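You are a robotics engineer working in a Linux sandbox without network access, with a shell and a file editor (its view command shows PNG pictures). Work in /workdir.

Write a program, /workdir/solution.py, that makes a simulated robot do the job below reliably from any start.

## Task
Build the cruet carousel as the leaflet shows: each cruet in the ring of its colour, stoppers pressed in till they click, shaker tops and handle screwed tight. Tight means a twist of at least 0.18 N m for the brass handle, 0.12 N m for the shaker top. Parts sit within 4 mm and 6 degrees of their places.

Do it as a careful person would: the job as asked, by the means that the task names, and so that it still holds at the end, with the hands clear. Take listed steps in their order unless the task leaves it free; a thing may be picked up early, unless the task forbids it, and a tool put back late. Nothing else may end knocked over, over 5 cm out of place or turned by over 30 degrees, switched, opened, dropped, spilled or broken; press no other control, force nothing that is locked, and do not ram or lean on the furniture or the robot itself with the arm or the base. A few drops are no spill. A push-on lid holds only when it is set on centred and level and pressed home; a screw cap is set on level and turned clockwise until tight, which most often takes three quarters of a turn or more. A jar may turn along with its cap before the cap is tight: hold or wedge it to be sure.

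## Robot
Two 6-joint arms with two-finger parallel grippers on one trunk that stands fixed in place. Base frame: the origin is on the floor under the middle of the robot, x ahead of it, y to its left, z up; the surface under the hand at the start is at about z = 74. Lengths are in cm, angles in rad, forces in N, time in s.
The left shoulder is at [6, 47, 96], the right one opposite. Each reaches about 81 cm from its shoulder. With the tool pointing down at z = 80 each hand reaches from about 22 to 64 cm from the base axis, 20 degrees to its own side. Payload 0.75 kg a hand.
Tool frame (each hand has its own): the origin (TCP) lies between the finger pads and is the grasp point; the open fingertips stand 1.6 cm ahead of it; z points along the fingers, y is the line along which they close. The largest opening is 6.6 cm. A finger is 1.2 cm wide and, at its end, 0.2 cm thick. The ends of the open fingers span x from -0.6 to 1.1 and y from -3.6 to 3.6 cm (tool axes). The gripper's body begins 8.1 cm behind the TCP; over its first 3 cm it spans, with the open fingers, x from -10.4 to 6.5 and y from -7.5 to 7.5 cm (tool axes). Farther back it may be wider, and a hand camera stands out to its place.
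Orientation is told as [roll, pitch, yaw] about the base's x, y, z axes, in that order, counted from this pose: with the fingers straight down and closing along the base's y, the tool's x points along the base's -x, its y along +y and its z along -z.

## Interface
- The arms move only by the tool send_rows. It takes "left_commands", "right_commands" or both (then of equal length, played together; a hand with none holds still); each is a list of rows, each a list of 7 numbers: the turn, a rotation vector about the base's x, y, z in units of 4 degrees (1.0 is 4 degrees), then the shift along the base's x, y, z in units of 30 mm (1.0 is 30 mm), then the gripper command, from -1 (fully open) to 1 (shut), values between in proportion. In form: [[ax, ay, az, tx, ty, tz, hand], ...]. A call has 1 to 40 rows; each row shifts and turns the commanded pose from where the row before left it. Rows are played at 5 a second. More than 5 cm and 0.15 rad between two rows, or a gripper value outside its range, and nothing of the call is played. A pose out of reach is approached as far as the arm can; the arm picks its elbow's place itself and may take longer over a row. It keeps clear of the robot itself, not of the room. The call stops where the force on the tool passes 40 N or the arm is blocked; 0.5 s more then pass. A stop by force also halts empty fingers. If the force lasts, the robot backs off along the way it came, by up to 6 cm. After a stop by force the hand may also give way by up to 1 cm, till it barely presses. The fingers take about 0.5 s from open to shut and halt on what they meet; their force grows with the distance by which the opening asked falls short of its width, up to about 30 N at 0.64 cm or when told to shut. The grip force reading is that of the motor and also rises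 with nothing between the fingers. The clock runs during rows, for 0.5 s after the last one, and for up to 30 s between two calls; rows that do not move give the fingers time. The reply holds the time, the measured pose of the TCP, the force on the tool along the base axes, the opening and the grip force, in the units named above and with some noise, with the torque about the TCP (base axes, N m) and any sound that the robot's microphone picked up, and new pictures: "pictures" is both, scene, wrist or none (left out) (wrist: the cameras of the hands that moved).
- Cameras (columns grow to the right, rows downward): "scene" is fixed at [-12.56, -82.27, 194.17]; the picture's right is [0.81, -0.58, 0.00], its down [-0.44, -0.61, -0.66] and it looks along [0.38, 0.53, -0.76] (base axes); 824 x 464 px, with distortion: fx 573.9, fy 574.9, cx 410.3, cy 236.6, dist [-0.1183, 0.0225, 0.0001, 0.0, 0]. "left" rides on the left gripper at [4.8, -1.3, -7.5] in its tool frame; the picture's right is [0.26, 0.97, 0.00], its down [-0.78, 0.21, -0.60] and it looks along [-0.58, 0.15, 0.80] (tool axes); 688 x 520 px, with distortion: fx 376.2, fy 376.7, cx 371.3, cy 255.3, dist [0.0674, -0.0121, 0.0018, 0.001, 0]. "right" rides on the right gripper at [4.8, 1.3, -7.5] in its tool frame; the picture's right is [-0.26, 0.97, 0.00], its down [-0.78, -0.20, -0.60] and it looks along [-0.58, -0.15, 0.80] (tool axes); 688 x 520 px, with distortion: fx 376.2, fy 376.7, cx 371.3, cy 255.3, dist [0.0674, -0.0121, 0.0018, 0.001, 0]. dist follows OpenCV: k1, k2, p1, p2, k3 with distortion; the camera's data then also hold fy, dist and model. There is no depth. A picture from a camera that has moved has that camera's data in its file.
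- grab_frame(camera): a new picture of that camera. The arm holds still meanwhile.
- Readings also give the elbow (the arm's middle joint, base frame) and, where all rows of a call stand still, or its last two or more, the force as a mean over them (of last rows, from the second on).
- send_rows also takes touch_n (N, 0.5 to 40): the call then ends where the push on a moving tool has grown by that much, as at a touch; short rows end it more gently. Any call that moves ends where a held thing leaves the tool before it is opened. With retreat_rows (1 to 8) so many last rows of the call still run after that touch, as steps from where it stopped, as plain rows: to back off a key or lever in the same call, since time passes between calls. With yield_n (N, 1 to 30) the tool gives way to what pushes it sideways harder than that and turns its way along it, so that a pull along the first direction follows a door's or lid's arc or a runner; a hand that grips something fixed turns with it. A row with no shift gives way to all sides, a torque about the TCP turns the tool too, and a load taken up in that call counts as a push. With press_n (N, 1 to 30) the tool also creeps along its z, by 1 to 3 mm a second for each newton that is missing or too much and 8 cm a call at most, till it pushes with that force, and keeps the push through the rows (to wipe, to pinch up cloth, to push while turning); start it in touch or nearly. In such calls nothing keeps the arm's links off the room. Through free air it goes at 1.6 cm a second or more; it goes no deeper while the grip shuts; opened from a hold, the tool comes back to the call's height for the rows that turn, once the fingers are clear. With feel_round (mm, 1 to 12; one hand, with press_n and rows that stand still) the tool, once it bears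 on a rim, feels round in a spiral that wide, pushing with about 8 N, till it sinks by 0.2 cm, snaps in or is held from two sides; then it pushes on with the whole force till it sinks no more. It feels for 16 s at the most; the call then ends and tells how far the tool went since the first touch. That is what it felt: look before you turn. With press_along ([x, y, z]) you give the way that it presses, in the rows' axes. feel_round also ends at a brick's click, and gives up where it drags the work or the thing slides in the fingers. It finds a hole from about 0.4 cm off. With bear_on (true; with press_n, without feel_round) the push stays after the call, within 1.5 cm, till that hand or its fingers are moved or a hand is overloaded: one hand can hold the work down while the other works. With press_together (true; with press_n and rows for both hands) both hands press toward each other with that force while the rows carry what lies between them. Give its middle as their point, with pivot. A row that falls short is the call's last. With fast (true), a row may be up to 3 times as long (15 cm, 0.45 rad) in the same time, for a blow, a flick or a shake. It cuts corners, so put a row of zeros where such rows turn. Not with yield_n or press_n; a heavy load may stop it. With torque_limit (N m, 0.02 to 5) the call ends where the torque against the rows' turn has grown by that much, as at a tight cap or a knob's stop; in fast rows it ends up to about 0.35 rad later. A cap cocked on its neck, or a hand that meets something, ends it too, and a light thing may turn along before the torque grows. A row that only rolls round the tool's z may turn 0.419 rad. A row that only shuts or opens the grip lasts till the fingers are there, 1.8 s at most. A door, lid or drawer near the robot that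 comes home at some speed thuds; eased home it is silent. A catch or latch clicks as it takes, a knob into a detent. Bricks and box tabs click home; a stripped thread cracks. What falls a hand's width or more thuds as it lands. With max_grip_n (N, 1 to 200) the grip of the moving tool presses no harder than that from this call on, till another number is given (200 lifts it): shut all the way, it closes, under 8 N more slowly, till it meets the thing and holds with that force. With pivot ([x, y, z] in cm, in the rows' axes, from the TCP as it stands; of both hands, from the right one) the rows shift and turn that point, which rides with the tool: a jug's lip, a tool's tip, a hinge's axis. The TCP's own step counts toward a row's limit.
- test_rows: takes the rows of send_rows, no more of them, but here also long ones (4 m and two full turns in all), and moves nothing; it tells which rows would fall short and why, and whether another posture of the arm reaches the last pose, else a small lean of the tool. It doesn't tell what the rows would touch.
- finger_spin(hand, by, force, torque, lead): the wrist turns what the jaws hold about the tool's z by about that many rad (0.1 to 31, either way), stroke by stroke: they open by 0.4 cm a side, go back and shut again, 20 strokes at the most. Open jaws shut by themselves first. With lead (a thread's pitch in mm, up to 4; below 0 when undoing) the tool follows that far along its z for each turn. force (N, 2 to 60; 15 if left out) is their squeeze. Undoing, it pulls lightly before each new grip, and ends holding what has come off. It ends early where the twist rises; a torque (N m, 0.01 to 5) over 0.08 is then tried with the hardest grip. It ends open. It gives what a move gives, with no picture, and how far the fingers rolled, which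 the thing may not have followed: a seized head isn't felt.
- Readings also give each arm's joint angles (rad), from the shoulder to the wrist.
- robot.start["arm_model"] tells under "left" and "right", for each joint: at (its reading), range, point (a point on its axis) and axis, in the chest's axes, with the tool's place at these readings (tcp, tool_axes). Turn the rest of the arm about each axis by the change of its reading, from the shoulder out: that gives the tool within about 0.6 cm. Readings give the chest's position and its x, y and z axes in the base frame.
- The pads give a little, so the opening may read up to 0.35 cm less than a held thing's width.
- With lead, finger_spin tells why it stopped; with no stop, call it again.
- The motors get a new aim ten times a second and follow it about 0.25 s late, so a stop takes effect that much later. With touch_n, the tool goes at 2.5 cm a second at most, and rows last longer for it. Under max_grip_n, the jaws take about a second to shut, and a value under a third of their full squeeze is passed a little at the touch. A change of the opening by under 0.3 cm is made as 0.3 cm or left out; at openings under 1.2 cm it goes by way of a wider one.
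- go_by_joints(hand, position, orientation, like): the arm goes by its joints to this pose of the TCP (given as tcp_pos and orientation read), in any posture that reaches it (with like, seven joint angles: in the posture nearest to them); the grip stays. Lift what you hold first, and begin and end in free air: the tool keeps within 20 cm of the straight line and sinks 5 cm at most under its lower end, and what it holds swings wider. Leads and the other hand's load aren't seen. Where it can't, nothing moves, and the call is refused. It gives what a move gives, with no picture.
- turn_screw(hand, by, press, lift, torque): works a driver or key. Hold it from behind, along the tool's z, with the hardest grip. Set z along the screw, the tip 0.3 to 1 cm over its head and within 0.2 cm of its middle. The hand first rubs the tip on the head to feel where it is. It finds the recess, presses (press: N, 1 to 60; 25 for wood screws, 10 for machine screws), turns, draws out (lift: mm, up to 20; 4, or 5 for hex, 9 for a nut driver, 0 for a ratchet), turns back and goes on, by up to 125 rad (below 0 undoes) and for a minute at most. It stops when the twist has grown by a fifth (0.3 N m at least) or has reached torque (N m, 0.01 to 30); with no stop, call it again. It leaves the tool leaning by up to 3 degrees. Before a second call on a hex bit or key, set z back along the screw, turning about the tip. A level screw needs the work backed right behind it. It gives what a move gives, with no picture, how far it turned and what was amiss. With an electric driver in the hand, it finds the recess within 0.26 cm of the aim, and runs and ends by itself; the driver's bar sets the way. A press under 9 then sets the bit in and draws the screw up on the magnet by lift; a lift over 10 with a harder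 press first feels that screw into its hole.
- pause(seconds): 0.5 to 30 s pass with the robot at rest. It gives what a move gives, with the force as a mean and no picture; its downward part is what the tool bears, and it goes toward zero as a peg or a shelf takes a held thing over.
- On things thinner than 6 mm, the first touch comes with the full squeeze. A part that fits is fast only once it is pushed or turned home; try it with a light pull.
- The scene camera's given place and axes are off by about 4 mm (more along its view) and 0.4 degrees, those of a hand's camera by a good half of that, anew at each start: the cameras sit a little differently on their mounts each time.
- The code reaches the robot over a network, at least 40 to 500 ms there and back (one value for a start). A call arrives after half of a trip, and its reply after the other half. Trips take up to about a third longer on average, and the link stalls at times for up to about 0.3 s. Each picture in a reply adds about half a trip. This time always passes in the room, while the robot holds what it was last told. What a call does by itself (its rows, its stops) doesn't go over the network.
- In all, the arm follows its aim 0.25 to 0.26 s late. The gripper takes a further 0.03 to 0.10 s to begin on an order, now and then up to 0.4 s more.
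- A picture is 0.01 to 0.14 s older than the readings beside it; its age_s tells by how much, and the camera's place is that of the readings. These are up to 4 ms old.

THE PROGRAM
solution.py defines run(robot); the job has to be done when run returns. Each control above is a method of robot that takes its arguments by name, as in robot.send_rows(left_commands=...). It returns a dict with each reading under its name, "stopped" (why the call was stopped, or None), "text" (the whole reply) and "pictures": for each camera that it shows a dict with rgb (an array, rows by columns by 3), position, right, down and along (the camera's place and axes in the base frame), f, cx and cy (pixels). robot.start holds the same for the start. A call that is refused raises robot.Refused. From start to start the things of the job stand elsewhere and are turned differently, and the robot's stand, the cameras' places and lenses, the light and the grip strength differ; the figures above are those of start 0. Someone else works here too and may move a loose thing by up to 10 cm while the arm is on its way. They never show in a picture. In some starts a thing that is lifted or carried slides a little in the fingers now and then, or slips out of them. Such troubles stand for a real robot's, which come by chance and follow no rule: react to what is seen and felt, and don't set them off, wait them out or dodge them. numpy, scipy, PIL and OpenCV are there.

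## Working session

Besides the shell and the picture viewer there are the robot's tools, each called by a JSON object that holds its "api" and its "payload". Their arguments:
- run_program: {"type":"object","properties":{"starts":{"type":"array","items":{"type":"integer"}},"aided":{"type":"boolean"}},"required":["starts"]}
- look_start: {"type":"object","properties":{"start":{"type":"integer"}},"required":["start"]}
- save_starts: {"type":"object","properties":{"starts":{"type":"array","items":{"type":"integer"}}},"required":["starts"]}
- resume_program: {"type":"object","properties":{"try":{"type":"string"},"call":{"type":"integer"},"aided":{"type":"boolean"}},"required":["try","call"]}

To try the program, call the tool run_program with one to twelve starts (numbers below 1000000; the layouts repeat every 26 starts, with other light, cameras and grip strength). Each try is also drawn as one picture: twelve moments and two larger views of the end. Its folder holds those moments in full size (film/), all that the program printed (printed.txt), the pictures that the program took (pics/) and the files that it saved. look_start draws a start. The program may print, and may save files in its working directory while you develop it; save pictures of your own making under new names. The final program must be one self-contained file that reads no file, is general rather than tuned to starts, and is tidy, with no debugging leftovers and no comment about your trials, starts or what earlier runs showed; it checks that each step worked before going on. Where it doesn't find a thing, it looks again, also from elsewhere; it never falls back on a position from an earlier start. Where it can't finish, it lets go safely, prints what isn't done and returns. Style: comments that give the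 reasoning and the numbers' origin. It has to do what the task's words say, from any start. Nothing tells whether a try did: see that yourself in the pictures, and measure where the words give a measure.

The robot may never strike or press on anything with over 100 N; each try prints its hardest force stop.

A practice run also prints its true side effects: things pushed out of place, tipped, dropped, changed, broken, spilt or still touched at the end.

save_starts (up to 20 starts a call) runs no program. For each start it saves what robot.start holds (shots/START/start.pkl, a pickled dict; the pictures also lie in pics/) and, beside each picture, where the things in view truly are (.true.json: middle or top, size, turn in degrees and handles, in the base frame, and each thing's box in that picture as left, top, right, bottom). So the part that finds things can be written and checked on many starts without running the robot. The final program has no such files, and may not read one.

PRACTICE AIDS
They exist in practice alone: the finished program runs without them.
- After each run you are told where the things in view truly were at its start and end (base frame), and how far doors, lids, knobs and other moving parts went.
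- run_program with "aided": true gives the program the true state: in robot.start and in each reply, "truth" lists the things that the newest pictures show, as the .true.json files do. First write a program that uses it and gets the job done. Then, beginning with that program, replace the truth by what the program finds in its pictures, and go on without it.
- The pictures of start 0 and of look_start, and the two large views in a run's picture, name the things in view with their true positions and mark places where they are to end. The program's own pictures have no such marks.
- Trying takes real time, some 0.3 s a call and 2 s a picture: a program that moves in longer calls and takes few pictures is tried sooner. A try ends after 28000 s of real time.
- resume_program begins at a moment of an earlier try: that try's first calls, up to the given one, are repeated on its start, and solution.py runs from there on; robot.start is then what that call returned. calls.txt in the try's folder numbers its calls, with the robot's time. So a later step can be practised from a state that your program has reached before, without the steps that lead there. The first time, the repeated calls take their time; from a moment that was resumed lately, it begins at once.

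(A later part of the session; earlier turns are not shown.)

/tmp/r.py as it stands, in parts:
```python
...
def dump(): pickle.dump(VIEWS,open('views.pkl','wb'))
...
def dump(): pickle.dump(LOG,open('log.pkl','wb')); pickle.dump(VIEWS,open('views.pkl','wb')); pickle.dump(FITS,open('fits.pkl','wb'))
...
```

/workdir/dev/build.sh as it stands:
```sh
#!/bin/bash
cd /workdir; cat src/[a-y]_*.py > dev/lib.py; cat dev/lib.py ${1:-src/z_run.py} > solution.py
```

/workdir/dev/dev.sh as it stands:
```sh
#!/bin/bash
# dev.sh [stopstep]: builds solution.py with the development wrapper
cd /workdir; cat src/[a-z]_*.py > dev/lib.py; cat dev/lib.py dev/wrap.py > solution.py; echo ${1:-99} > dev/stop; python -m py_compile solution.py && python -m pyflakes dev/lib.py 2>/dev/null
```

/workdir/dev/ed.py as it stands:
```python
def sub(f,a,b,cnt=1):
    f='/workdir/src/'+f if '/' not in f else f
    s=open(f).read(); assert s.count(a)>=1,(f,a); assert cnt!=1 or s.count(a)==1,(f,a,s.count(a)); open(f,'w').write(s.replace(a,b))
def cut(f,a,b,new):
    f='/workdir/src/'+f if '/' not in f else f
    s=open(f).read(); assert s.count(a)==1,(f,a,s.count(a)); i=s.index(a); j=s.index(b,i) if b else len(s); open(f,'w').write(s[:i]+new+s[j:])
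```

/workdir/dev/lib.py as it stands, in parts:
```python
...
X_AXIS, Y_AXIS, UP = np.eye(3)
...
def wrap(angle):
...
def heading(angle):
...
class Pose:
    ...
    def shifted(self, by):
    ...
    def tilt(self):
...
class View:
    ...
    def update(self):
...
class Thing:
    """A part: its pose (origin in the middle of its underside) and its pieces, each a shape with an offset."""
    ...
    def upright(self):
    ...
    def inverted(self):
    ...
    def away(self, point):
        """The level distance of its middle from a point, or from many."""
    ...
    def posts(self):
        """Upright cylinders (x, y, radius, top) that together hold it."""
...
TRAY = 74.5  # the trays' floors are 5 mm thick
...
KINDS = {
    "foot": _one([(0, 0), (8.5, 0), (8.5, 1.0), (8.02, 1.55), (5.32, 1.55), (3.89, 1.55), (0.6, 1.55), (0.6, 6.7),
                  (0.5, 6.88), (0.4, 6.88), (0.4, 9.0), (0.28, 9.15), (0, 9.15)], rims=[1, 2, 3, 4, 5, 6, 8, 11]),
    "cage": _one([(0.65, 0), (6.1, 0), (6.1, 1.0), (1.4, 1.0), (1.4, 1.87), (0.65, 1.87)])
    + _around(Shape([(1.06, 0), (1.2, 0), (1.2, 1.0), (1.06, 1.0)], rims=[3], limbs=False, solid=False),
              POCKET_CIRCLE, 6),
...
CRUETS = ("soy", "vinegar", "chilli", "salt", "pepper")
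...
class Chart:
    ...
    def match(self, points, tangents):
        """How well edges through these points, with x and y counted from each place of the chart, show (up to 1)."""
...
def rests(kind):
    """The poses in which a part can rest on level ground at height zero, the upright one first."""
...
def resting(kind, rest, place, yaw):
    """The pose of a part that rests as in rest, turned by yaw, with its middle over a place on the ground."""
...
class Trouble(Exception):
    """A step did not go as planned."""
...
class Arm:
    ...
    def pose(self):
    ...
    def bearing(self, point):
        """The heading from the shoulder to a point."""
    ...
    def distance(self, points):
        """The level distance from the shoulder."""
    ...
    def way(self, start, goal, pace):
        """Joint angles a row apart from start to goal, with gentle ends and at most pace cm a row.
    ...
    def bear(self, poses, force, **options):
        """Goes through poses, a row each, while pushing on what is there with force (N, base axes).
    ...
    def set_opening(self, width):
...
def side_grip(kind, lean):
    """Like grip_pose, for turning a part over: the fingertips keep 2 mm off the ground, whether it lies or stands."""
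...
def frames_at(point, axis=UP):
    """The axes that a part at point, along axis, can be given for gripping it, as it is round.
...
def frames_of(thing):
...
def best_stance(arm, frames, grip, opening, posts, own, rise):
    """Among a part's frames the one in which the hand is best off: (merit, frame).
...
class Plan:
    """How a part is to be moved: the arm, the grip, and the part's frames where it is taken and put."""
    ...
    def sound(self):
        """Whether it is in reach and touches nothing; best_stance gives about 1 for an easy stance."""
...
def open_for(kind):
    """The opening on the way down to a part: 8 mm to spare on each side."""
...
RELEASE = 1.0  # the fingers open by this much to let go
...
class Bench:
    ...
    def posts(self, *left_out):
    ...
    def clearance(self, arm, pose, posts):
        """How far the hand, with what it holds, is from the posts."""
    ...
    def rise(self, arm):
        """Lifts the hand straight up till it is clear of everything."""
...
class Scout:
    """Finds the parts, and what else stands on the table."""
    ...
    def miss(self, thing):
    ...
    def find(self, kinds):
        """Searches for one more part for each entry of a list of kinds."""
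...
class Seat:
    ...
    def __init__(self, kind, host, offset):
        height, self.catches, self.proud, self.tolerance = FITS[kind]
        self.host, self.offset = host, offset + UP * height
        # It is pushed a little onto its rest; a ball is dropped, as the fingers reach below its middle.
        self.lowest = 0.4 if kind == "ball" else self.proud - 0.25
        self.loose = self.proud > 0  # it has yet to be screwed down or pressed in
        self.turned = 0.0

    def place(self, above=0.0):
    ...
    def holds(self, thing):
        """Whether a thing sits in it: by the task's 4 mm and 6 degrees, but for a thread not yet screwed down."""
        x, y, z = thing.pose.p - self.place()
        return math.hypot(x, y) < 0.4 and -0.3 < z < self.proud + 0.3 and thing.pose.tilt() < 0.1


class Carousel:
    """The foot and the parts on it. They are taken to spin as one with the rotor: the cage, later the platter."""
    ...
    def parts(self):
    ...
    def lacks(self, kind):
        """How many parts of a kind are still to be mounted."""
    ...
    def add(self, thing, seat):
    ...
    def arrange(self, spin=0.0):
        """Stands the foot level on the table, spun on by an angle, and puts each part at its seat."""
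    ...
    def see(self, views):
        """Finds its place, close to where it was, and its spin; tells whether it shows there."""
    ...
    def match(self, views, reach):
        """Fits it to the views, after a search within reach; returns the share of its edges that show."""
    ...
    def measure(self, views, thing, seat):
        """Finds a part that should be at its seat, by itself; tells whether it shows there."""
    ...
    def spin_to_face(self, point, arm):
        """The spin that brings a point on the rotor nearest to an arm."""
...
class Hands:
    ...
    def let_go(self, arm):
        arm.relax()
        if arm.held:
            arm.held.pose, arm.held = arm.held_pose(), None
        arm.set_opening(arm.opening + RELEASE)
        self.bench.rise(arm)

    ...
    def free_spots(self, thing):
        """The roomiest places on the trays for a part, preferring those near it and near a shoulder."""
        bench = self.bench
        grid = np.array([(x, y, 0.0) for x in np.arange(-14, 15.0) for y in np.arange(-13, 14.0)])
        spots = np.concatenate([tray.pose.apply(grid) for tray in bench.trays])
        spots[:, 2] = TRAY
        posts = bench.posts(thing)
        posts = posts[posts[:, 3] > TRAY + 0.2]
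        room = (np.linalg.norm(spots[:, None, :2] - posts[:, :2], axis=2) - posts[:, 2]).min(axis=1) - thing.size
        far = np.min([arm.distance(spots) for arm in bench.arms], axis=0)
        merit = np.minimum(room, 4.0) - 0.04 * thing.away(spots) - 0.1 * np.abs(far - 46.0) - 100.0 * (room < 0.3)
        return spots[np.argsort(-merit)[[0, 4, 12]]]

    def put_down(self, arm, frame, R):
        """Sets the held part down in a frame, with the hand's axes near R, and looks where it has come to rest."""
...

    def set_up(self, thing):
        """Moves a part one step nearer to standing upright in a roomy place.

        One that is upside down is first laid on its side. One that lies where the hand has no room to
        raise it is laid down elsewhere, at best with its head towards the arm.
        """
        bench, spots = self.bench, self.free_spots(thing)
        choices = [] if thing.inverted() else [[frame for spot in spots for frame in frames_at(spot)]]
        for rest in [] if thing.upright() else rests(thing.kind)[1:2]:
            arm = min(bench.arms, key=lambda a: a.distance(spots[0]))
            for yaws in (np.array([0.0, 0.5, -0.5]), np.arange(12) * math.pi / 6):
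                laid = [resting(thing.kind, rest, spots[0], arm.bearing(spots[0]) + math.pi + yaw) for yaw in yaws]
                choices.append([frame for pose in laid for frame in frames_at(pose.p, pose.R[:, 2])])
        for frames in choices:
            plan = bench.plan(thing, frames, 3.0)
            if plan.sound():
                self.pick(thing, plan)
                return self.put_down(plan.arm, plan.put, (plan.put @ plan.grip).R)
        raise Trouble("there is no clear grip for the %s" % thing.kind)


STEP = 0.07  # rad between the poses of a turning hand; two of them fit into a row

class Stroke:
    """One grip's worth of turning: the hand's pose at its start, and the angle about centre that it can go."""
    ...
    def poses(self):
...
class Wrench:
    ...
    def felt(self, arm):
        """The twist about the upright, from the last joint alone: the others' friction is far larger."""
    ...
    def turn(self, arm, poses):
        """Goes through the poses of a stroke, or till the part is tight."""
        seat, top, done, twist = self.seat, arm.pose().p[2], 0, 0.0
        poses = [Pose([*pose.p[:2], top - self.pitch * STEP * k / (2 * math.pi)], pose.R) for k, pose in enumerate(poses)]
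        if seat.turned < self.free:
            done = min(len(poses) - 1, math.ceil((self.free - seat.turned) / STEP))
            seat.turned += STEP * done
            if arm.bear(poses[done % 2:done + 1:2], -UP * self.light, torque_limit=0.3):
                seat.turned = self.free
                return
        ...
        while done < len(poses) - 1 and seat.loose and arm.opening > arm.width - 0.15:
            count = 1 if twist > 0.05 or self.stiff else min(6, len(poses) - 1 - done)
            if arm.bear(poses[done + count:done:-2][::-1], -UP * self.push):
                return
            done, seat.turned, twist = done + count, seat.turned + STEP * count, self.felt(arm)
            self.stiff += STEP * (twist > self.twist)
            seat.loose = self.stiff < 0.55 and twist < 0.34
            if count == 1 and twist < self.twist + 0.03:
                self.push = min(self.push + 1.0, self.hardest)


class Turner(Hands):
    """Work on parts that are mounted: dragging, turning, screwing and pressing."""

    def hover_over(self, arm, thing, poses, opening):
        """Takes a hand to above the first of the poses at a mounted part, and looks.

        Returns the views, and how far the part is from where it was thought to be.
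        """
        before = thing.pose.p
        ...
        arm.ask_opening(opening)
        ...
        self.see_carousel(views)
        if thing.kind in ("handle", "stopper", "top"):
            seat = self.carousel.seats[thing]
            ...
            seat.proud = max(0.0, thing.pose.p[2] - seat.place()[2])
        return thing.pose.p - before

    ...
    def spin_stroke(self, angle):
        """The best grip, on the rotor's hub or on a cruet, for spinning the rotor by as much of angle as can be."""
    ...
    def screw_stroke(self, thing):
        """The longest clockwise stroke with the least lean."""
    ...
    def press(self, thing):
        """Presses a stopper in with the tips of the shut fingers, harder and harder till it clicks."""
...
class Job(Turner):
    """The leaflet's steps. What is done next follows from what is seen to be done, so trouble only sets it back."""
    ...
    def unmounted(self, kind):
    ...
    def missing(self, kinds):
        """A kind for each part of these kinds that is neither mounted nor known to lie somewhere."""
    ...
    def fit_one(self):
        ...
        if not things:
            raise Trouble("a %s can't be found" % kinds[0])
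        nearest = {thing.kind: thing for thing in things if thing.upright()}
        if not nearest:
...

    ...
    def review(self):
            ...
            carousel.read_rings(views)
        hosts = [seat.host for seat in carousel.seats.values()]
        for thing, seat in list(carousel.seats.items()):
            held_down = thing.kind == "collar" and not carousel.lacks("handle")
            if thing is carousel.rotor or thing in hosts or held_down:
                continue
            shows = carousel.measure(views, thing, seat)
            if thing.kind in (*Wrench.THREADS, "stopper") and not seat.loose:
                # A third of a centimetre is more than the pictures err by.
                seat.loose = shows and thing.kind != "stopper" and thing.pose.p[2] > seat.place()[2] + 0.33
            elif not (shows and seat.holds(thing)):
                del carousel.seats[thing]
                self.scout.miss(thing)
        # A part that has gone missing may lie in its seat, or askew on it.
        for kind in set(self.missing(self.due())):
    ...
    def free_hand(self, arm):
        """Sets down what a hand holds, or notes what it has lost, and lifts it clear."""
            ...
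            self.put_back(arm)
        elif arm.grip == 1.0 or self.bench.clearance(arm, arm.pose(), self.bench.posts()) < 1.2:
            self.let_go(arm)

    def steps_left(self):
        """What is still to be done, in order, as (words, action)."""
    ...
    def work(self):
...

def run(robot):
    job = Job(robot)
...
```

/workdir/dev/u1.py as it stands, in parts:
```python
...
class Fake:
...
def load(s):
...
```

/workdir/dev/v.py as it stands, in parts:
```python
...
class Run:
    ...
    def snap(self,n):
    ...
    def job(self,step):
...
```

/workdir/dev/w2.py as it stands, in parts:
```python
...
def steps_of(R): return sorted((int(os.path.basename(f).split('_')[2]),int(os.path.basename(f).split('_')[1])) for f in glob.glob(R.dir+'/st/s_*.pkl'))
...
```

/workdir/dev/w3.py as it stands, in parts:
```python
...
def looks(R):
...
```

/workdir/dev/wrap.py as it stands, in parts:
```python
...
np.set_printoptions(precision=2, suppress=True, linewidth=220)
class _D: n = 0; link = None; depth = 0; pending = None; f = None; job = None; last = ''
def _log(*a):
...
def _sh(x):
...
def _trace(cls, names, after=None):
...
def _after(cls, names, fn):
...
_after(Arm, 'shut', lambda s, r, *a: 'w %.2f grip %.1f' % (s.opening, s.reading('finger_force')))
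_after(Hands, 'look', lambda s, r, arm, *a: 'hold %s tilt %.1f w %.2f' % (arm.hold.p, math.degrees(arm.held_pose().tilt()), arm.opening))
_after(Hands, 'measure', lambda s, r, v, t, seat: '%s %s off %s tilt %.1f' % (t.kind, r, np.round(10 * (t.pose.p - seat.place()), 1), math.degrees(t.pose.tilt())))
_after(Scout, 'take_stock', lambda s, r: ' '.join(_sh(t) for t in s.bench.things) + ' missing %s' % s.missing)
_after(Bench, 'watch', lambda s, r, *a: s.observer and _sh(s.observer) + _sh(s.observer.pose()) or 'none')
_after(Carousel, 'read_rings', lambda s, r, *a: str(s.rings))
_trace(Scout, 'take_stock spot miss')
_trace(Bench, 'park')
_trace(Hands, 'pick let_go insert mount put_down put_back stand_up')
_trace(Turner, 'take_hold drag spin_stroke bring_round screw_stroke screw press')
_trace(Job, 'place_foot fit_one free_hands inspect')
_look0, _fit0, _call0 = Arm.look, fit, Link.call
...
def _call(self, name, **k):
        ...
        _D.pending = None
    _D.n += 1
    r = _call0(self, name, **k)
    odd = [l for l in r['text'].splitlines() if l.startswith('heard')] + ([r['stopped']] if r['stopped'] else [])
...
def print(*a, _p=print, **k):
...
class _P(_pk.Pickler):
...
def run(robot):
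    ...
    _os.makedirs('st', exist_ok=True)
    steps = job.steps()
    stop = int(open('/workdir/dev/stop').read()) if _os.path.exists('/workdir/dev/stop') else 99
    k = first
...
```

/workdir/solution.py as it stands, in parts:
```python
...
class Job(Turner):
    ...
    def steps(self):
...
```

```bash
cd /workdir/dev; cat > /tmp/e3.py <<'EOF'
from ed import *
sub('k_carousel.py','''        self.loose = self.proud > 0  # it has yet to be screwed down or pressed in
''','''        self.highest = self.proud + 0.3
        self.loose = self.proud > 0  # it has yet to be screwed down or pressed in
''')
sub('k_carousel.py','-0.3 < z < self.proud + 0.3 and','-0.3 < z < self.highest and')
sub('l_hands.py','''        arm.set_opening(arm.opening + RELEASE)
        self.bench.rise(arm)''','''        if arm.grip == 1.0:
            arm.set_opening(arm.opening + RELEASE)
        self.bench.rise(arm)''')
sub('z_run.py','''        elif arm.grip == 1.0 or self.bench.clearance(arm, arm.pose(), self.bench.posts()) < 1.2:
''','''        else:
''')
cut('z_run.py','        hosts = [seat.host','        # A part that has gone missing','''        hosts = [seat.host for seat in carousel.seats.values()]
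        for thing, seat in list(carousel.seats.items()):
            if seat.turned and not seat.loose:  # a third of a centimetre is more than the pictures err by
                seat.loose = carousel.measure(views, thing, seat) and thing.pose.p[2] > seat.place()[2] + 0.33
            trapped = (thing is carousel.rotor or thing in hosts or seat.turned > math.pi
                       or (thing.kind == "collar" and not carousel.lacks("handle"))
                       or (thing.kind == "stopper" and not seat.loose))
            if not (trapped or (carousel.measure(views, thing, seat) and seat.holds(thing))):
                del carousel.seats[thing]
                self.scout.miss(thing)
''')
sub('z_run.py','''        nearest = {thing.kind''','''        things = [thing for thing in things if thing.away(carousel.foot.pose.p) < 10.0] or things  # it may block a seat
        nearest = {thing.kind''')
cut('m_turn.py','''        if thing.kind in ("handle", "stopper", "top"):''','        return thing.pose.p - before','''        seat = self.carousel.seats.get(thing)
        if seat and seat.loose:
            if self.carousel.measure(views, thing, seat) and seat.holds(thing):
                seat.proud = max(0.0, thing.pose.p[2] - seat.place()[2])
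            elif seat.turned > math.pi:  # the thread has it, whatever hides it
                self.carousel.arrange()
            else:
                raise Trouble("the %s does not show in its seat" % thing.kind)
''')
sub('m_turn.py','''        """Takes a hand to above the first of the poses at a mounted part, and looks.

        Returns the views, and how far the part is from where it was thought to be.
        """''','''        """Takes a hand to above the first of the poses at a mounted part; returns how far a new look shifts the part."""''')
sub('m_turn.py','seat, top, done, twist = self.seat, arm.pose().p[2], 0, 0.0','seat, top, done, count = self.seat, arm.pose().p[2], 0, 1')
cut('m_turn.py','            count = 1 if twist > 0.05','class Turner','''            if arm.bear(poses[done + count:done:-2][::-1], -UP * self.push):
                return
            done, seat.turned, twist = done + count, seat.turned + STEP * count, self.felt(arm)
            self.stiff += STEP * (twist > self.twist)
            seat.loose = self.stiff < 0.55 and twist < 0.34
            if 0.05 < twist < self.twist + 0.03:  # the shaker may be slipping
                self.push = min(self.push + 1.0, self.hardest)
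            count = 1 if twist > 0.05 or self.stiff else min(6, len(poses) - 1 - done)


''')
# ---- wrapper
W='/workdir/dev/wrap.py'
sub(W,"""_after(Hands, 'look', lambda s, r, arm, *a: 'hold %s tilt %.1f w %.2f' % (arm.hold.p,""","""_after(Hands, 'look', lambda s, r, arm, *a: '%s hold %s tilt %.1f w %.2f' % (r, arm.hold.p,""")
sub(W,"_after(Hands, 'measure'","_after(Carousel, 'measure'")
sub(W," + ' missing %s' % s.missing","")
sub(W,"_trace(Scout, 'take_stock spot miss')","_trace(Scout, 'take_stock spot miss')\n_after(Wrench, 'turn', lambda s, r, *a: 'turned %.2f stiff %.2f push %.0f loose %s' % (s.seat.turned, s.stiff, s.push, s.seat.loose))")
sub(W,"put_back stand_up","put_back set_up")
sub(W,"'take_hold drag","'hover_over drag")
sub(W,"'place_foot fit_one free_hands inspect'","'review overview free_hand'")
sub(W,"""    _D.n += 1
""","""    if _tm.time() > _D.until: _D.until += 1e9; raise _Late()
    _D.n += 1
""")
sub(W,"class _D: n = 0;","class _Late(BaseException): pass\nclass _D: until = 1e18; n = 0;")
cut(W,"    steps = job.steps()\n",None,'''    cfg = eval(open('/workdir/dev/cfg').read()); start = int(_os.getcwd().split('start')[-1])
    _D.until = _tm.time() + 60 * cfg.get('minutes', 70); _D.k = first; mode = cfg.get(start, '')
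    advance = Job.advance
    def stepped(self):
        R = _D.link.reply; R.pop('pictures', None)
        key = np.r_[R['left_tcp_pos'], R['right_tcp_pos'], R['t'] / 10]
        with open('st/s_%d_%d_%s.pkl' % (_D.k, _D.n, '_'.join('%.2f' % x for x in key)), 'wb') as f: _P(f).dump((_D.k, _D.n, job))
        what = self.steps_left()[0][0] if self.checked else 'check'
        _log('== STEP', _D.k, what, 'cpu %.0f' % _tm.process_time(), 'MB', _rs.getrusage(0).ru_maxrss // 1024, 'min %.1f' % ((_tm.time() - t0) / 60)); _D.k += 1
        if what == cfg.get('stop'): raise _Late()
        try:
            if not (mode and _experiment(self, mode, what)): advance(self)
        except Trouble: raise
        except Exception:
            _log(_tb.format_exc()); raise Trouble('CRASH ' + _tb.format_exc()[-300:])
    Job.advance = stepped; t0 = _tm.time(); Job.__new__ = lambda *a: job; Job.__init__ = lambda *a: None
    try: _run0(robot)
    except _Late: print('wrapper stop')
    _log('== END cpu %.0f' % _tm.process_time(), 'MB', _rs.getrusage(0).ru_maxrss // 1024, 'min %.1f' % ((_tm.time() - t0) / 60))
def _lay(job, thing, flip):
    for yaws in (np.arange(12) * math.pi / 6,):
        spots = job.free_spots(thing)
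        if flip: frames = [f for s in spots for f in frames_at(s + UP * thing.height, -UP)]
        else: frames = [f for s in spots[:2] for y in yaws for p in [resting(thing.kind, rests(thing.kind)[1], s, y)] for f in frames_at(p.p, p.R[:, 2])]
        plan = job.bench.plan(thing, frames, 3.0); _log('lay', _sh(plan))
        if plan.sound():
            job.pick(thing, plan); job.put_down(plan.arm, plan.put, (plan.put @ plan.grip).R); return True
def _experiment(job, mode, what):
    if mode == 'presslid' and what == 'mount a stopper' and not hasattr(job, 'did'):
        job.did = 1; lid = [t for t in job.carousel.seats if t.kind == 'lid'][0]
        try: job.press(lid); print('LID CLICKED')
        except Trouble as e: print('LID:', e)
        return True
    if mode.startswith('topple') and what == 'place the foot':
        for word in mode.split()[1:]:
            kind = word.rstrip('!'); _log('== TOPPLE', word)
            for stage in range(7):
                try:
                    for arm in job.bench.arms:
                        if stage: job.free_hand(arm)
                    job.scout.find(job.missing([kind]))
                    thing = min(job.unmounted(kind), key=lambda t: t.pose.R[2, 2])
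                    if stage == 0:
                        if thing.upright(): _lay(job, thing, False)
                        if word[-1] == '!': _lay(job, thing, True)
                        job.scout.miss(thing)
                    elif thing.upright(): print('UP', word, stage); break
                    else: job.set_up(thing)
                except (Trouble, ValueError) as e: print('topple', word, stage, repr(e))
        raise _Late()
''')
sub(W,"def run(robot):","_run0 = run\ndef run(robot):")
open('/workdir/dev/dev.sh','w').write('''#!/bin/bash
# dev.sh "{'minutes':60, 'stop':'mount a lid', START:'mode'}": builds solution.py with the development wrapper
cd /workdir; cat src/[a-z]_*.py > dev/lib.py; cat dev/lib.py dev/wrap.py > solution.py; echo "${1:-dict()}" > dev/cfg; python -m py_compile solution.py
''')
EOF
PYTHONPATH=. python /tmp/e3.py; ./dev.sh
cat > u5.py <<'EOF'
from u1 import *
for s in map(int,sys.argv[1:]):
    B=load(s); J=Job(Fake(s)); J.bench=B; J.scout=Scout(B); C=J.carousel=Carousel(B); C.foot,=J.unmounted('foot')
    out=[]
    def drag(place):
        foot=J.carousel.foot; p=B.plan(foot,frames_at(place),6.0)
        out.append('drag %s->%s %.2f %s'%(foot.pose.p[:2],place[:2],p.merit,p.arm and p.arm.side[0])); foot.pose.p=place.copy()
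    J.drag=drag; t0=time.process_time()
    lean=lambda plan: math.acos(np.clip(-plan.grip.R[2,2],-1,1))
    def mount(thing,seat,plan):
        out.append('%s %.1f%s%.2f'%(thing.kind[:3],plan.merit,plan.arm.side[0],lean(plan))); C.add(thing,seat)
    def br(seat,arm):
        for _ in range(5):
            a=C.spin_to_face(seat.place(),arm); st=J.spin_stroke(a) if abs(a)>.35 else Stroke()
            if abs(st.angle)<.25: return
            out.append('(spin %.1f/%.1f %s %s)'%(st.angle,a,st.arm.side[0],st.thing.kind[:3])); C.arrange(st.angle)
    def pick(thing,plan): out.append('(move %s %.1f %s %.2f'%(thing.kind,plan.merit,plan.arm.side[0],lean(plan))); J.t=thing
    def pd(arm,frame,R): J.t.pose=frame; out.append('->%.0f)'%math.degrees(frame.tilt()))
    J.mount=mount; J.bring_round=br; J.pick=pick; J.put_down=pd
    def screw(t):
        if t.kind=='top' and J.screw_stroke(t).merit<2: br(C.seats[t],min(B.arms,key=lambda a:a.distance(C.foot.pose.p)))
        st=J.screw_stroke(t); out.append('[screw %.1f %.1f %s]'%(st.merit,st.angle,st.arm and st.arm.side[0])); C.seats[t].loose=False
    J.screw=screw; J.press=lambda t:setattr(C.seats[t],'loose',False)
    def rv():
        if C.rotor and C.rotor.kind=='platter': C.rings=list(CRUETS)
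    J.review=rv; J.free_hand=lambda a:None; J.scout.find=lambda k:None
    J.work()
    print(s,'%.0fs'%(time.process_time()-t0),' '.join(out),[w for w,_ in J.steps_left()],flush=True)
EOF
python u5.py 0 3 9 10 18 > /tmp/a.txt 2>&1 & python u5.py 1 4 19 20 24; wait; cat /tmp/a.txt
```

```text
Looking again, since a ball can't be found.
Looking again, since a ball can't be found.
Looking again, since a ball can't be found.
Looking again, since a ball can't be found.
Looking again, since a ball can't be found.
Looking again, since a ball can't be found.
Looking again, since a ball can't be found.
Looking again, since a ball can't be found.
Looking again, since a ball can't be found.
Looking again, since a ball can't be found.
1 4s drag [37.22 -3.09]->[33.  -0.5] 2.35 r cag 2.4r0.00 bal 2.1l0.00 bal 2.1l0.00 bal 2.0l0.00 bal 2.1l0.00 bal 2.0l0.00 ['mount a ball', 'mount a platter', 'mount a collar', 'mount a handle', 'mount a soy', 'mount a vinegar', 'mount a chilli', 'mount a salt', 'mount a pepper', 'mount a lid', 'mount a stopper', 'mount a stopper', 'mount a top', 'mount a top']
4 10s drag [49.36 -8.14]->[41.06 -4.  ] 2.17 r cag 2.2r0.15 bal 2.0l0.00 bal 1.9l0.15 bal 1.8l0.15 bal 1.8l0.30 (spin 2.4/2.4 r cag) bal 2.1l0.00 bal 1.9l0.15 pla 2.0l0.45 col 1.4l0.45 han 1.9l0.30 [screw 3.1 -5.2 r] pep 2.4r0.00 sal 2.4r0.00 chi 2.1r0.15 soy 1.7r0.45 (spin 2.8/2.8 r chi) vin 2.0r0.30 lid 2.3r0.00 sto 2.5r0.00 sto 2.3r0.00 (spin 2.5/2.5 r soy) top 2.3r0.00 [screw 3.2 -5.2 r] top 2.2r0.00 [screw 3.2 -5.2 r] []
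19 9s drag [58.64 -4.67]->[41.92 -0.5 ] 1.55 r cag 2.1r0.15 bal 2.1l0.00 bal 2.0l0.00 bal 2.0l0.00 (spin -2.1/-2.1 l cag) bal 2.1l0.00 bal 2.0l0.15 (spin -2.1/-2.1 l cag) bal 2.1l0.00 pla 2.1l0.30 col 1.9l0.15 han 2.0l0.45 [screw 1.7 -2.2 r] sal 2.3r0.00 pep 2.3r0.00 chi 2.0r0.30 soy 1.3r0.60 (spin 2.7/2.8 r chi) vin 1.9r0.30 lid 2.3r0.00 sto 2.4r0.00 sto 2.2r0.15 (spin -2.4/-2.4 r chi) top 2.3r0.00 [screw 3.2 -5.2 r] top 2.1r0.00 [screw 3.1 -5.2 r] []
20 10s drag [ 53.36 -12.85]->[38.36 -9.5 ] 2.22 r cag 2.5r0.00 bal 1.9l0.15 bal 1.7l0.30 bal 1.6l0.30 (spin 2.1/2.1 r cag) bal 1.9l0.15 bal 1.7l0.30 (spin 2.1/2.1 r cag) bal 1.9l0.15 pla 1.8l0.45 col 1.6l0.45 han 1.7l0.45 [screw 3.2 -5.2 r] sal 2.5r0.00 pep 2.4r0.00 chi 2.4r0.00 vin 2.2r0.00 soy 2.0r0.30 lid 2.5r0.00 sto 2.3r0.00 (move stopper 2.4 r 1.57 ->90) (move stopper 2.5 r 1.57 ->90) (move stopper 2.5 r 1.57 ->90) (move stopper 2.5 r 1.57 ->90) (move stopper 2.5 r 1.57 ->90) (move stopper 2.5 r 1.57 ->90) (move stopper 2.5 r 1.57 ->90) (move stopper 2.5 r 1.57 ->90) (move stopper 2.5 r 1.57 ->90) (move stopper 2.5 r 1.57 ->90) (move stopper 2.5 r 1.57 ->90) (move stopper 2.5 r 1.57 ->90) (move stopper 2.5 r 1.57 ->90) (move stopper 2.5 r 1.57 ->90) (move stopper 2.5 r 1.57 ->90) (move stopper 2.5 r 1.57 ->90) (move stopper 2.5 r 1.57 ->90) (move stopper 2.5 r 1.57 ->90) (move stopper 2.5 r 1.57 ->90) (move stopper 2.5 r 1.57 ->90) ['mount a stopper', 'mount a top', 'mount a top']
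24 10s drag [38.67  1.79]->[33.36 -0.5 ] 2.27 l cag 2.4r0.00 bal 2.2l0.00 bal 2.2l0.00 bal 2.1l0.00 bal 2.1l0.00 bal 1.9l0.15 bal 1.9l0.15 pla 2.3l0.00 col 2.1l0.00 han 2.3l0.00 [screw 3.2 -5.2 r] sal 2.5r0.00 pep 2.4r0.00 chi 2.2r0.00 soy 1.9r0.30 (spin 2.9/2.9 r chi) vin 2.4r0.00 lid 2.4r0.00 sto 2.4r0.00 sto 2.4r0.00 (spin -2.5/-2.5 r chi) top 2.2r0.00 [screw 3.2 -5.2 r] top 2.3r0.00 [screw 3.2 -5.2 r] []
0 9s drag [ 45.57 -11.47]->[33. -9.] 2.44 r cag 2.5r0.00 bal 1.9l0.15 bal 1.9l0.00 bal 1.6l0.30 (spin -1.6/-1.6 r cag) bal 2.0l0.00 bal 1.9l0.15 (spin -2.1/-2.1 r cag) bal 2.0l0.00 pla 2.0l0.30 col 1.8l0.30 han 1.9l0.30 [screw 3.2 -5.2 r] sal 2.5r0.00 pep 2.5r0.00 chi 2.4r0.00 soy 2.3r0.00 vin 2.3r0.00 lid 2.5r0.00 sto 2.5r0.00 sto 2.4r0.00 top 2.4r0.00 [screw 3.2 -5.2 r] top 2.4r0.00 [screw 3.2 -5.2 r] []
Looking again, since a soy can't be found.
Looking again, since a soy can't be found.
Looking again, since a soy can't be found.
Looking again, since a soy can't be found.
Looking again, since a soy can't be found.
Looking again, since a soy can't be found.
Looking again, since a soy can't be found.
Looking again, since a soy can't be found.
Looking again, since a soy can't be found.
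Looking again, since a soy can't be found.
3 5s drag [50.99  6.67]->[42.76  4.5 ] 2.09 l cag 1.9r0.45 bal 2.2l0.00 bal 2.2l0.00 bal 2.1l0.00 bal 2.1l0.00 (spin 2.8/2.8 l cag) bal 2.2l0.00 bal 2.1l0.00 pla 2.3l0.15 col 2.2l0.00 han 2.0l0.30 [screw 3.1 -5.2 l] pep 2.1r0.15 sal 2.1r0.30 chi 1.7r0.45 (spin 2.8/2.8 l pla) vin 1.6r0.60 ['mount a soy', 'mount a lid', 'mount a stopper', 'mount a stopper', 'mount a top', 'mount a top']
9 9s drag [57.21 -5.26]->[47.76 -4.5 ] 1.82 r cag 2.0r0.30 bal 1.8l0.30 bal 1.7l0.30 bal 1.4l0.45 (spin 1.7/1.7 r cag) bal 1.8l0.30 bal 1.7l0.30 (spin 2.1/2.1 r cag) bal 1.7l0.30 pla 1.7l0.60 col 1.4l0.45 han 1.5l0.60 [screw 1.4 -2.2 r] sal 2.4r0.00 pep 2.2r0.15 chi 2.0r0.45 soy 0.6r0.60 (spin 2.5/2.7 r chi) vin 1.8r0.45 lid 2.2r0.00 sto 2.4r0.00 sto 2.1r0.15 (spin -2.3/-2.3 r chi) top 2.0r0.00 [screw 3.2 -5.2 r] top 2.0r0.15 [screw 2.7 -2.9 r] []
Looking again, since a soy can't be found.
Looking again, since a soy can't be found.
Looking again, since a soy can't be found.
Looking again, since a soy can't be found.
Looking again, since a soy can't be found.
Looking again, since a soy can't be found.
Looking again, since a soy can't be found.
Looking again, since a soy can't be found.
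Looking again, since a soy can't be found.
Looking again, since a soy can't be found.
10 5s drag [50.44  7.56]->[38.8  4.5] 2.15 l cag 2.0r0.30 bal 2.2l0.00 bal 2.2l0.00 bal 2.1l0.00 bal 2.2l0.00 bal 2.1l0.00 bal 2.0l0.00 pla 2.4l0.00 col 0.6l0.00 han 2.3l0.00 [screw 3.2 -5.2 l] sal 2.3r0.15 pep 2.2r0.15 chi 1.9r0.45 (spin 2.9/2.9 l pla) vin 1.9r0.30 ['mount a soy', 'mount a lid', 'mount a stopper', 'mount a stopper', 'mount a top', 'mount a top']
18 10s drag [43.41  9.11]->[33.16  5.  ] 2.42 l cag 2.1r0.15 bal 2.2l0.00 bal 2.2l0.00 bal 2.3l0.00 bal 2.2l0.00 bal 2.2l0.00 bal 2.1l0.00 pla 2.5l0.00 col 2.1l0.15 han 2.5l0.00 [screw 3.2 -5.2 l] sal 2.4r0.00 pep 2.3r0.00 chi 1.9r0.30 soy 1.6r0.30 (spin 3.0/3.0 l pep) vin 2.1r0.15 lid 2.2r0.00 sto 2.4r0.00 (move stopper 2.0 r 1.57 ->90) (move stopper 1.9 r 0.79 ->0) sto 2.2r0.15 (spin -2.5/-2.5 l pep) top 2.3r0.00 [screw 3.2 -5.2 r] top 2.1r0.00 [screw 3.1 -5.2 l] []
```

```bash
cd /workdir/dev; cat > u6.py <<'EOF'
from u1 import *
s=20
B=load(s); J=Job(Fake(s)); J.bench=B; J.scout=Scout(B); C=J.carousel=Carousel(B); C.foot,=J.unmounted('foot')
lean=lambda plan: math.acos(np.clip(-plan.grip.R[2,2],-1,1))
def pick(thing,plan): print('(move %s %.1f %s %.2f'%(thing.kind,plan.merit,plan.arm.side[0],lean(plan))); J.t=thing
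def pd(arm,frame,R): J.t.pose=frame; print('->%.0f)'%math.degrees(frame.tilt()),frame.p,frame.R[:,2],arm.distance(frame.p),arm.bearing(frame.p))
J.pick=pick; J.put_down=pd
t=[t for t in B.things if t.kind=='stopper' and not t.upright()][0]; print(t.pose.p,t.pose.R[:,2],[ (r.p,r.tilt()) for r in rests('stopper')])
B.things=[x for x in B.things if x is t or x.kind in('top','foot')]
for _ in range(3):
    if not t.upright(): J.set_up(t)
    print(J.free_spots(t))
    for sign in(1,-1):
      g=side_grip('stopper',sign*.79)
      print(best_stance(B.right,frames_of(t),g,open_for('stopper'),B.posts(t),t.posts(),6.)[0],best_stance(B.right,frames_at(J.free_spots(t)[0]),g,3.2,B.posts(t),None,3.)[0])
EOF
python u6.py
```

```text
[ 31.72 -36.2   75.1 ] [-1.    0.03  0.  ] [(array([0., 0., 0.]), 0.0), (array([0. , 0. , 1.1]), 1.5707963267948966), (array([0.  , 0.  , 2.58]), 3.141592653589793)]
(move stopper 2.4 r 1.57
->90) [ 51.85 -35.28  75.6 ] [-0.97 -0.25  0.  ] 47.32390055165865 0.2502473182747854
[[ 50.6 -35.6  74.5]
 [ 49.6 -34.6  74.5]
 [ 49.6 -36.6  74.5]]
-inf 1.019383696085458
-inf 1.1161576735874186
(move stopper 2.5 r 1.57
->90) [ 51.85 -35.28  75.6 ] [-0.97 -0.25  0.  ] 47.32390055165865 0.2502473182747854
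[[ 50.6 -35.6  74.5]
 [ 49.6 -34.6  74.5]
 [ 49.6 -36.6  74.5]]
-inf 1.019383696085458
-inf 1.1161576735874186
(move stopper 2.5 r 1.57
->90) [ 51.85 -35.28  75.6 ] [-0.97 -0.25  0.  ] 47.32390055165865 0.2502473182747854
[[ 50.6 -35.6  74.5]
 [ 49.6 -34.6  74.5]
 [ 49.6 -36.6  74.5]]
-inf 1.019383696085458
-inf 1.1161576735874186
```

```bash
cd /workdir/dev; cat > u6.py <<'EOF'
from u1 import *
s=20
B=load(s); J=Job(Fake(s)); J.bench=B; J.scout=Scout(B); C=J.carousel=Carousel(B)
B.fixtures=B.fixtures[:2].copy(); B.fixtures[0,3]=TRAY; B.arms=(B.right,); A=B.right
lean=lambda plan: plan.grip and math.acos(np.clip(-plan.grip.R[2,2],-1,1))
t0=time.process_time()
for kind in ('stopper','chilli','soy','top','handle','salt'):
  print(kind,[round(math.degrees(r.tilt())) for r in rests(kind)])
  for d in (30,36,42,48,54,60):
    spot=A.chain.shoulder*[1,1,0]+d*heading(.3)+UP*TRAY; out=[]
    stood=[f for dd in (46,) for f in frames_at(A.chain.shoulder*[1,1,0]+dd*heading(.3)+UP*TRAY)]
    for k in range(7):
        t=Thing(kind,resting(kind,rests(kind)[1],spot,.3+k*math.pi/6)); B.things=[t]
        p=B.plan(t,stood,3.); out.append('%5.1f/%.1f'%(max(p.merit,-9),lean(p) or 0))
    t=Thing(kind,resting(kind,rests(kind)[-1],spot,0)); B.things=[t]; o2=[]
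    for k in range(0,7,2):
        l=resting(kind,rests(kind)[1],stood[0].p,.3+k*math.pi/6); p=B.plan(t,frames_at(l.p,l.R[:,2]),3.); o2.append('%5.1f'%max(p.merit,-9))
    print(' ',d,' '.join(out),'| inv',' '.join(o2))
print(time.process_time()-t0)
EOF
python u6.py
```

```text
stopper [0, 90, 180]
  30   2.2/0.8   2.2/0.8   2.1/0.8   2.1/0.8   2.0/0.8  -9.0/0.9  -9.0/0.0 | inv  -9.0   2.1   2.1  -9.0
  36   2.2/0.8   2.2/0.8   2.1/0.8   2.1/0.8   2.1/0.8   2.0/0.8  -9.0/1.3 | inv  -9.0   2.1   2.1  -9.0
  42   2.0/0.9   2.1/0.8   2.1/0.8   2.1/0.8   2.1/0.8   2.0/0.8  -9.0/1.3 | inv  -9.0   2.0   2.0  -9.0
  48  -9.0/1.1  -9.0/1.1   2.0/0.8   2.1/0.8   2.1/0.8   2.0/0.8  -9.0/1.1 | inv  -9.0   2.0   2.0  -9.0
  54  -9.0/0.0  -9.0/0.0  -9.0/1.3   2.0/0.8   2.1/0.8   2.1/0.8  -9.0/1.1 | inv  -9.0   2.0   2.0  -9.0
  60  -9.0/0.0  -9.0/0.0  -9.0/0.0  -9.0/0.0   2.1/0.8   2.1/0.8  -9.0/0.9 | inv  -9.0   2.0   2.0  -9.0
chilli [0, 90, 180]
  30   2.2/0.8   2.2/0.8   2.2/0.8   2.2/0.8   2.0/0.8   1.7/0.9  -9.0/0.0 | inv  -9.0   2.1   2.1   1.7
  36   2.2/0.8   2.2/0.8   2.2/0.8   2.1/0.8   2.1/0.8   2.0/0.8  -9.0/1.3 | inv  -9.0   2.1   2.1   1.7
  42   2.1/0.8   2.1/0.8   2.2/0.8   2.1/0.8   2.1/0.8   2.0/0.8  -9.0/1.3 | inv  -9.0   2.1   2.1   1.7
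  48   1.5/1.1   1.5/1.1   2.0/0.8   2.1/0.8   2.1/0.8   2.0/0.8  -9.0/1.1 | inv  -9.0   2.1   2.1   1.7
  54  -9.0/0.0  -9.0/0.0  -9.0/1.3   2.0/0.8   2.1/0.8   2.1/0.8  -9.0/1.1 | inv  -9.0   2.1   2.1   1.7
  60  -9.0/0.0  -9.0/0.0  -9.0/0.0  -9.0/0.0   2.1/0.8   2.1/0.8   1.7/0.9 | inv  -9.0   2.1   2.1   1.6
soy [0, 90, 180]
  30   2.2/0.8   2.2/0.8   2.2/0.8   2.2/0.8   2.0/0.8   1.7/0.9  -9.0/0.0 | inv  -9.0   2.2   2.2   1.8
  36   2.2/0.8   2.2/0.8   2.2/0.8   2.1/0.8   2.1/0.8   2.0/0.8  -9.0/1.3 | inv  -9.0   2.2   2.2   1.8
  42   2.1/0.8   2.1/0.8   2.2/0.8   2.1/0.8   2.1/0.8   2.0/0.8  -9.0/1.3 | inv  -9.0   2.1   2.1   1.8
  48   1.6/1.1   1.7/0.9   2.0/0.8   2.1/0.8   2.1/0.8   2.0/0.8  -9.0/1.1 | inv  -9.0   2.1   2.1   1.8
  54  -9.0/0.0  -9.0/1.3  -9.0/1.3   2.1/0.8   2.1/0.8   2.1/0.8  -9.0/1.1 | inv  -9.0   2.1   2.1   1.8
  60  -9.0/0.0  -9.0/0.0  -9.0/0.0  -9.0/0.0   2.1/0.8   2.1/0.8   1.9/0.9 | inv  -9.0   2.1   2.1   1.8
top [0, 90, 180]
  30   2.2/0.8   2.2/0.8   2.2/0.8   2.2/0.8   1.9/0.8  -9.0/0.9  -9.0/1.3 | inv  -9.0   2.1   2.1  -9.0
  36   2.2/0.8   2.2/0.8   2.2/0.8   2.1/0.8   2.1/0.8   1.9/0.8  -9.0/1.3 | inv  -9.0   2.1   2.1  -9.0
  42   2.1/0.8   2.1/0.8   2.2/0.8   2.1/0.8   2.1/0.8   2.0/0.8  -9.0/1.3 | inv  -9.0   2.1   2.1  -9.0
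  48  -9.0/1.1  -9.0/1.1   2.0/0.8   2.1/0.8   2.1/0.8   2.0/0.8  -9.0/1.1 | inv  -9.0   2.1   2.1  -9.0
  54  -9.0/0.0  -9.0/0.0  -9.0/1.3   2.0/0.8   2.1/0.8   2.0/0.8  -9.0/1.1 | inv  -9.0   2.1   2.1  -9.0
  60  -9.0/0.0  -9.0/0.0  -9.0/0.0  -9.0/0.0   2.0/0.8   2.0/0.8  -9.0/0.9 | inv  -9.0   2.1   2.1  -9.0
handle [0, 90, 180]
  30   2.2/0.8   2.2/0.8   2.1/0.8   2.1/0.8   1.6/0.9   1.4/0.9  -9.0/0.0 | inv  -9.0   2.1   2.1   1.7
  36   2.2/0.8   2.2/0.8   2.1/0.8   2.1/0.8   2.1/0.8   2.0/0.8  -9.0/1.3 | inv  -9.0   2.1   2.1   1.7
  42   2.0/0.9   2.0/0.8   2.1/0.8   2.1/0.8   2.1/0.8   2.0/0.8  -9.0/1.3 | inv  -9.0   2.0   2.0   1.7
  48   1.5/1.3   1.7/1.1   2.0/0.8   2.1/0.8   2.1/0.8   2.0/0.8  -9.0/1.3 | inv  -9.0   2.0   2.0   1.7
  54  -9.0/0.0  -9.0/0.0   1.4/1.3   2.0/0.8   2.1/0.8   2.1/0.8   1.0/1.1 | inv  -9.0   2.0   2.0   1.7
  60  -9.0/0.0  -9.0/0.0  -9.0/0.0  -9.0/0.0   2.1/0.8   2.1/0.8   1.2/1.1 | inv  -9.0   2.0   2.0   1.7
salt [0, 90, 180]
  30   2.2/0.8   2.2/0.8   2.2/0.8   2.2/0.8   2.0/0.8   1.5/0.9  -9.0/0.0 | inv  -9.0   2.2   2.2  -1.1
  36   2.2/0.8   2.2/0.8   2.2/0.8   2.1/0.8   2.1/0.8   2.0/0.8  -9.0/1.3 | inv  -9.0   2.2   2.2  -1.1
  42   2.1/0.8   2.1/0.8   2.2/0.8   2.1/0.8   2.1/0.8   2.0/0.8  -9.0/1.3 | inv  -9.0   2.1   2.1  -1.2
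  48   1.3/1.1   1.3/1.1   2.0/0.8   2.1/0.8   2.1/0.8   2.0/0.8  -9.0/1.1 | inv  -9.0   2.1   2.1  -1.2
  54  -9.0/0.0  -9.0/1.3  -9.0/1.3   2.0/0.8   2.1/0.8   2.1/0.8  -9.0/1.1 | inv  -9.0   2.1   2.1  -1.3
  60  -9.0/0.0  -9.0/0.0  -9.0/0.0  -9.0/0.0   2.1/0.8   2.1/0.8   1.6/0.9 | inv  -9.0   2.1   2.1  -1.4
37.027595919999996
```

```bash
cd /workdir/dev; cat > /tmp/e4.py <<'EOF'
from ed import *
cut('l_hands.py','    def set_up(',None,'''    def set_up(self, thing):
        """Moves a part one step nearer to standing upright in a roomy place.

        One that is upside down, or lies where the hand can't raise it, is first laid down crosswise to
        the arm: there the wrist can lean either way.
        """
        bench, spots, now = self.bench, self.free_spots(thing), thing.pose
        stood = [frame for spot in spots for frame in frames_at(spot)]
        plan = Plan() if thing.inverted() else bench.plan(thing, stood, 3.0)
        for spot, yaw in itertools.product(spots, (1.8, -1.8, 1.2, -1.2, 2.4, -2.4)):
            if plan.sound() or thing.upright():
                break
            bearing = min(bench.arms, key=lambda arm: arm.distance(spot)).bearing(spot)
            laid = thing.pose = resting(thing.kind, rests(thing.kind)[1], spot, bearing + yaw)
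            raisable, thing.pose = bench.plan(thing, stood, 3.0).sound(), now
            if raisable:
                plan = bench.plan(thing, frames_at(laid.p, laid.R[:, 2]), 3.0)
        if not plan.sound():
            raise Trouble("there is no clear grip for the %s" % thing.kind)
        self.pick(thing, plan)
        self.put_down(plan.arm, plan.put, (plan.put @ plan.grip).R)
''')
sub('l_hands.py','''        return spots[np.argsort(-merit)[[0, 4, 12]]]
''','''        best = []
        while len(best) < 3 and (not best or merit.max() > -50.0):
            best.append(spots[merit.argmax()])
            merit[np.linalg.norm(spots - best[-1], axis=1) < 4.0] = -math.inf
        return best
''')
EOF
PYTHONPATH=. python /tmp/e4.py; ./dev.sh; python u5.py 20 18 | cut -c1-900; python -c "
from lib import *
for k in KINDS: print(k,[(round(math.degrees(r.tilt())),round(r.p[2],2)) for r in rests(k)])"
cat > w6.py <<'EOF'
from v import *
from w2 import steps_of
import bisect
for a in sys.argv[1:]:
  name,ns=a.split(':'); R=Run(name.replace('.','_start')); S=steps_of(R)
  for n in map(int,ns.split(',')):
    k=S[bisect.bisect_left([a for a,b in S],n)-1][1]; V,T,L=R.snap(n); J=R.job(k); C=J.carousel
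    J.bench.things=[t for t in T if t.away(C.foot.pose.p)>10]+C.parts(); p0=C.foot.pose
    for dx in ((0,0),(1.5,0),(-1,1.5),(0,-2)):
        C.foot.pose=p0.shifted([*dx,0]); C.arrange(.3); [v.update() for v in V]; t0=time.process_time()
        ok=C.see(V); print(name,n,dx,ok,C.foot.pose.p-p0.p,'%.2f'%math.atan2(C.foot.pose.R[1,0],C.foot.pose.R[0,0]),'%.2f'%C.match(V,0),'%.1fs'%(time.process_time()-t0))
EOF
python w6.py 025.3:374,385,596 025.9:245
```

```text
20 10s drag [ 53.36 -12.85]->[38.36 -9.5 ] 2.22 r cag 2.5r0.00 bal 1.9l0.15 bal 1.7l0.30 bal 1.6l0.30 (spin 2.1/2.1 r cag) bal 1.9l0.15 bal 1.7l0.30 (spin 2.1/2.1 r cag) bal 1.9l0.15 pla 1.8l0.45 col 1.6l0.45 han 1.7l0.45 [screw 3.2 -5.2 r] sal 2.5r0.00 pep 2.4r0.00 chi 2.4r0.00 vin 2.2r0.00 soy 2.0r0.30 lid 2.5r0.00 sto 2.3r0.00 (move stopper 2.3 r 1.57 ->90) (move stopper 2.1 r 0.79 ->0) sto 2.3r0.00 top 2.3r0.00 [screw 3.2 -5.2 r] top 2.3r0.00 [screw 3.2 -5.2 r] []
18 11s drag [43.41  9.11]->[33.16  5.  ] 2.42 l cag 2.1r0.15 bal 2.2l0.00 bal 2.2l0.00 bal 2.3l0.00 bal 2.2l0.00 bal 2.2l0.00 bal 2.1l0.00 pla 2.5l0.00 col 2.1l0.15 han 2.5l0.00 [screw 3.2 -5.2 l] sal 2.4r0.00 pep 2.3r0.00 chi 1.9r0.30 soy 1.6r0.30 (spin 3.0/3.0 l pep) vin 2.1r0.15 lid 2.2r0.00 sto 2.4r0.00 (move stopper 2.0 r 1.57 ->90) (move stopper 2.1 r 0.79 ->0) sto 2.2r0.15 (spin -2.5/-2.5 l pep) top 2.3r0.00 [screw 3.2 -5.2 r] top 2.1r0.00 [screw 3.1 -5.2 l] []
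foot [(0, np.float64(0.0))]
cage [(0, np.float64(0.0))]
ball [(0, np.float64(0.0))]
platter [(0, np.float64(0.0))]
collar [(0, np.float64(0.0))]
handle [(0, np.float64(0.0)), (90, np.float64(1.26)), (180, np.float64(6.33))]
pepper [(0, np.float64(0.0)), (90, np.float64(2.0)), (180, np.float64(6.0))]
salt [(0, np.float64(0.0)), (90, np.float64(2.0)), (180, np.float64(6.0))]
chilli [(0, np.float64(0.0)), (90, np.float64(2.0)), (180, np.float64(4.8))]
vinegar [(0, np.float64(0.0)), (90, np.float64(2.0)), (180, np.float64(7.62))]
soy [(0, np.float64(0.0)), (90, np.float64(2.0)), (180, np.float64(7.62))]
lid [(0, np.float64(0.0)), (129, np.float64(2.17))]
stopper [(0, np.float64(0.0)), (90, np.float64(1.1)), (180, np.float64(2.58))]
top [(0, np.float64(0.0)), (90, np.float64(1.66)), (180, np.float64(1.56))]
025.3 374 (0, 0) True [-1.33  0.89  0.08] -0.56 0.51 1.1s
025.3 374 (1.5, 0) True [-1.35  0.9   0.06] -0.56 0.51 1.1s
025.3 374 (-1, 1.5) True [-1.36  0.91  0.04] -0.55 0.50 0.7s
025.3 374 (0, -2) True [-1.33  0.88  0.08] -0.56 0.52 1.0s
025.3 385 (0, 0) True [-1.29  0.91  0.06] -0.56 0.51 1.0s
025.3 385 (1.5, 0) True [-1.26  0.89  0.02] -0.55 0.50 1.0s
025.3 385 (-1, 1.5) True [-1.34  0.93  0.02] -0.55 0.49 0.7s
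025.3 385 (0, -2) True [-1.28  0.9   0.06] -0.56 0.51 1.0s
025.3 596 (0, 0) True [-0.04  0.07  0.  ] 1.72 0.45 1.4s
025.3 596 (1.5, 0) True [-0.04  0.07 -0.  ] 1.72 0.46 2.0s
025.3 596 (-1, 1.5) True [-0.04  0.07 -0.  ] 1.72 0.46 2.1s
025.3 596 (0, -2) True [-0.04  0.08  0.  ] 1.72 0.45 2.0s
025.9 245 (0, 0) True [-0.04 -0.21  0.15] -1.49 0.53 0.6s
025.9 245 (1.5, 0) True [-0.03 -0.22  0.14] -1.48 0.55 1.0s
025.9 245 (-1, 1.5) True [-0.04 -0.23  0.13] -1.48 0.56 1.0s
025.9 245 (0, -2) True [-0.04 -0.23  0.13] -1.48 0.56 1.0s
```

```bash
cd /workdir; dev/dev.sh "{'minutes':58, 0:'presslid', 4:'topple chilli! soy top!', 18:'topple salt! handle stopper vinegar!', 1:'topple pepper stopper! chilli lid'}"
```

```text
(no output)
```

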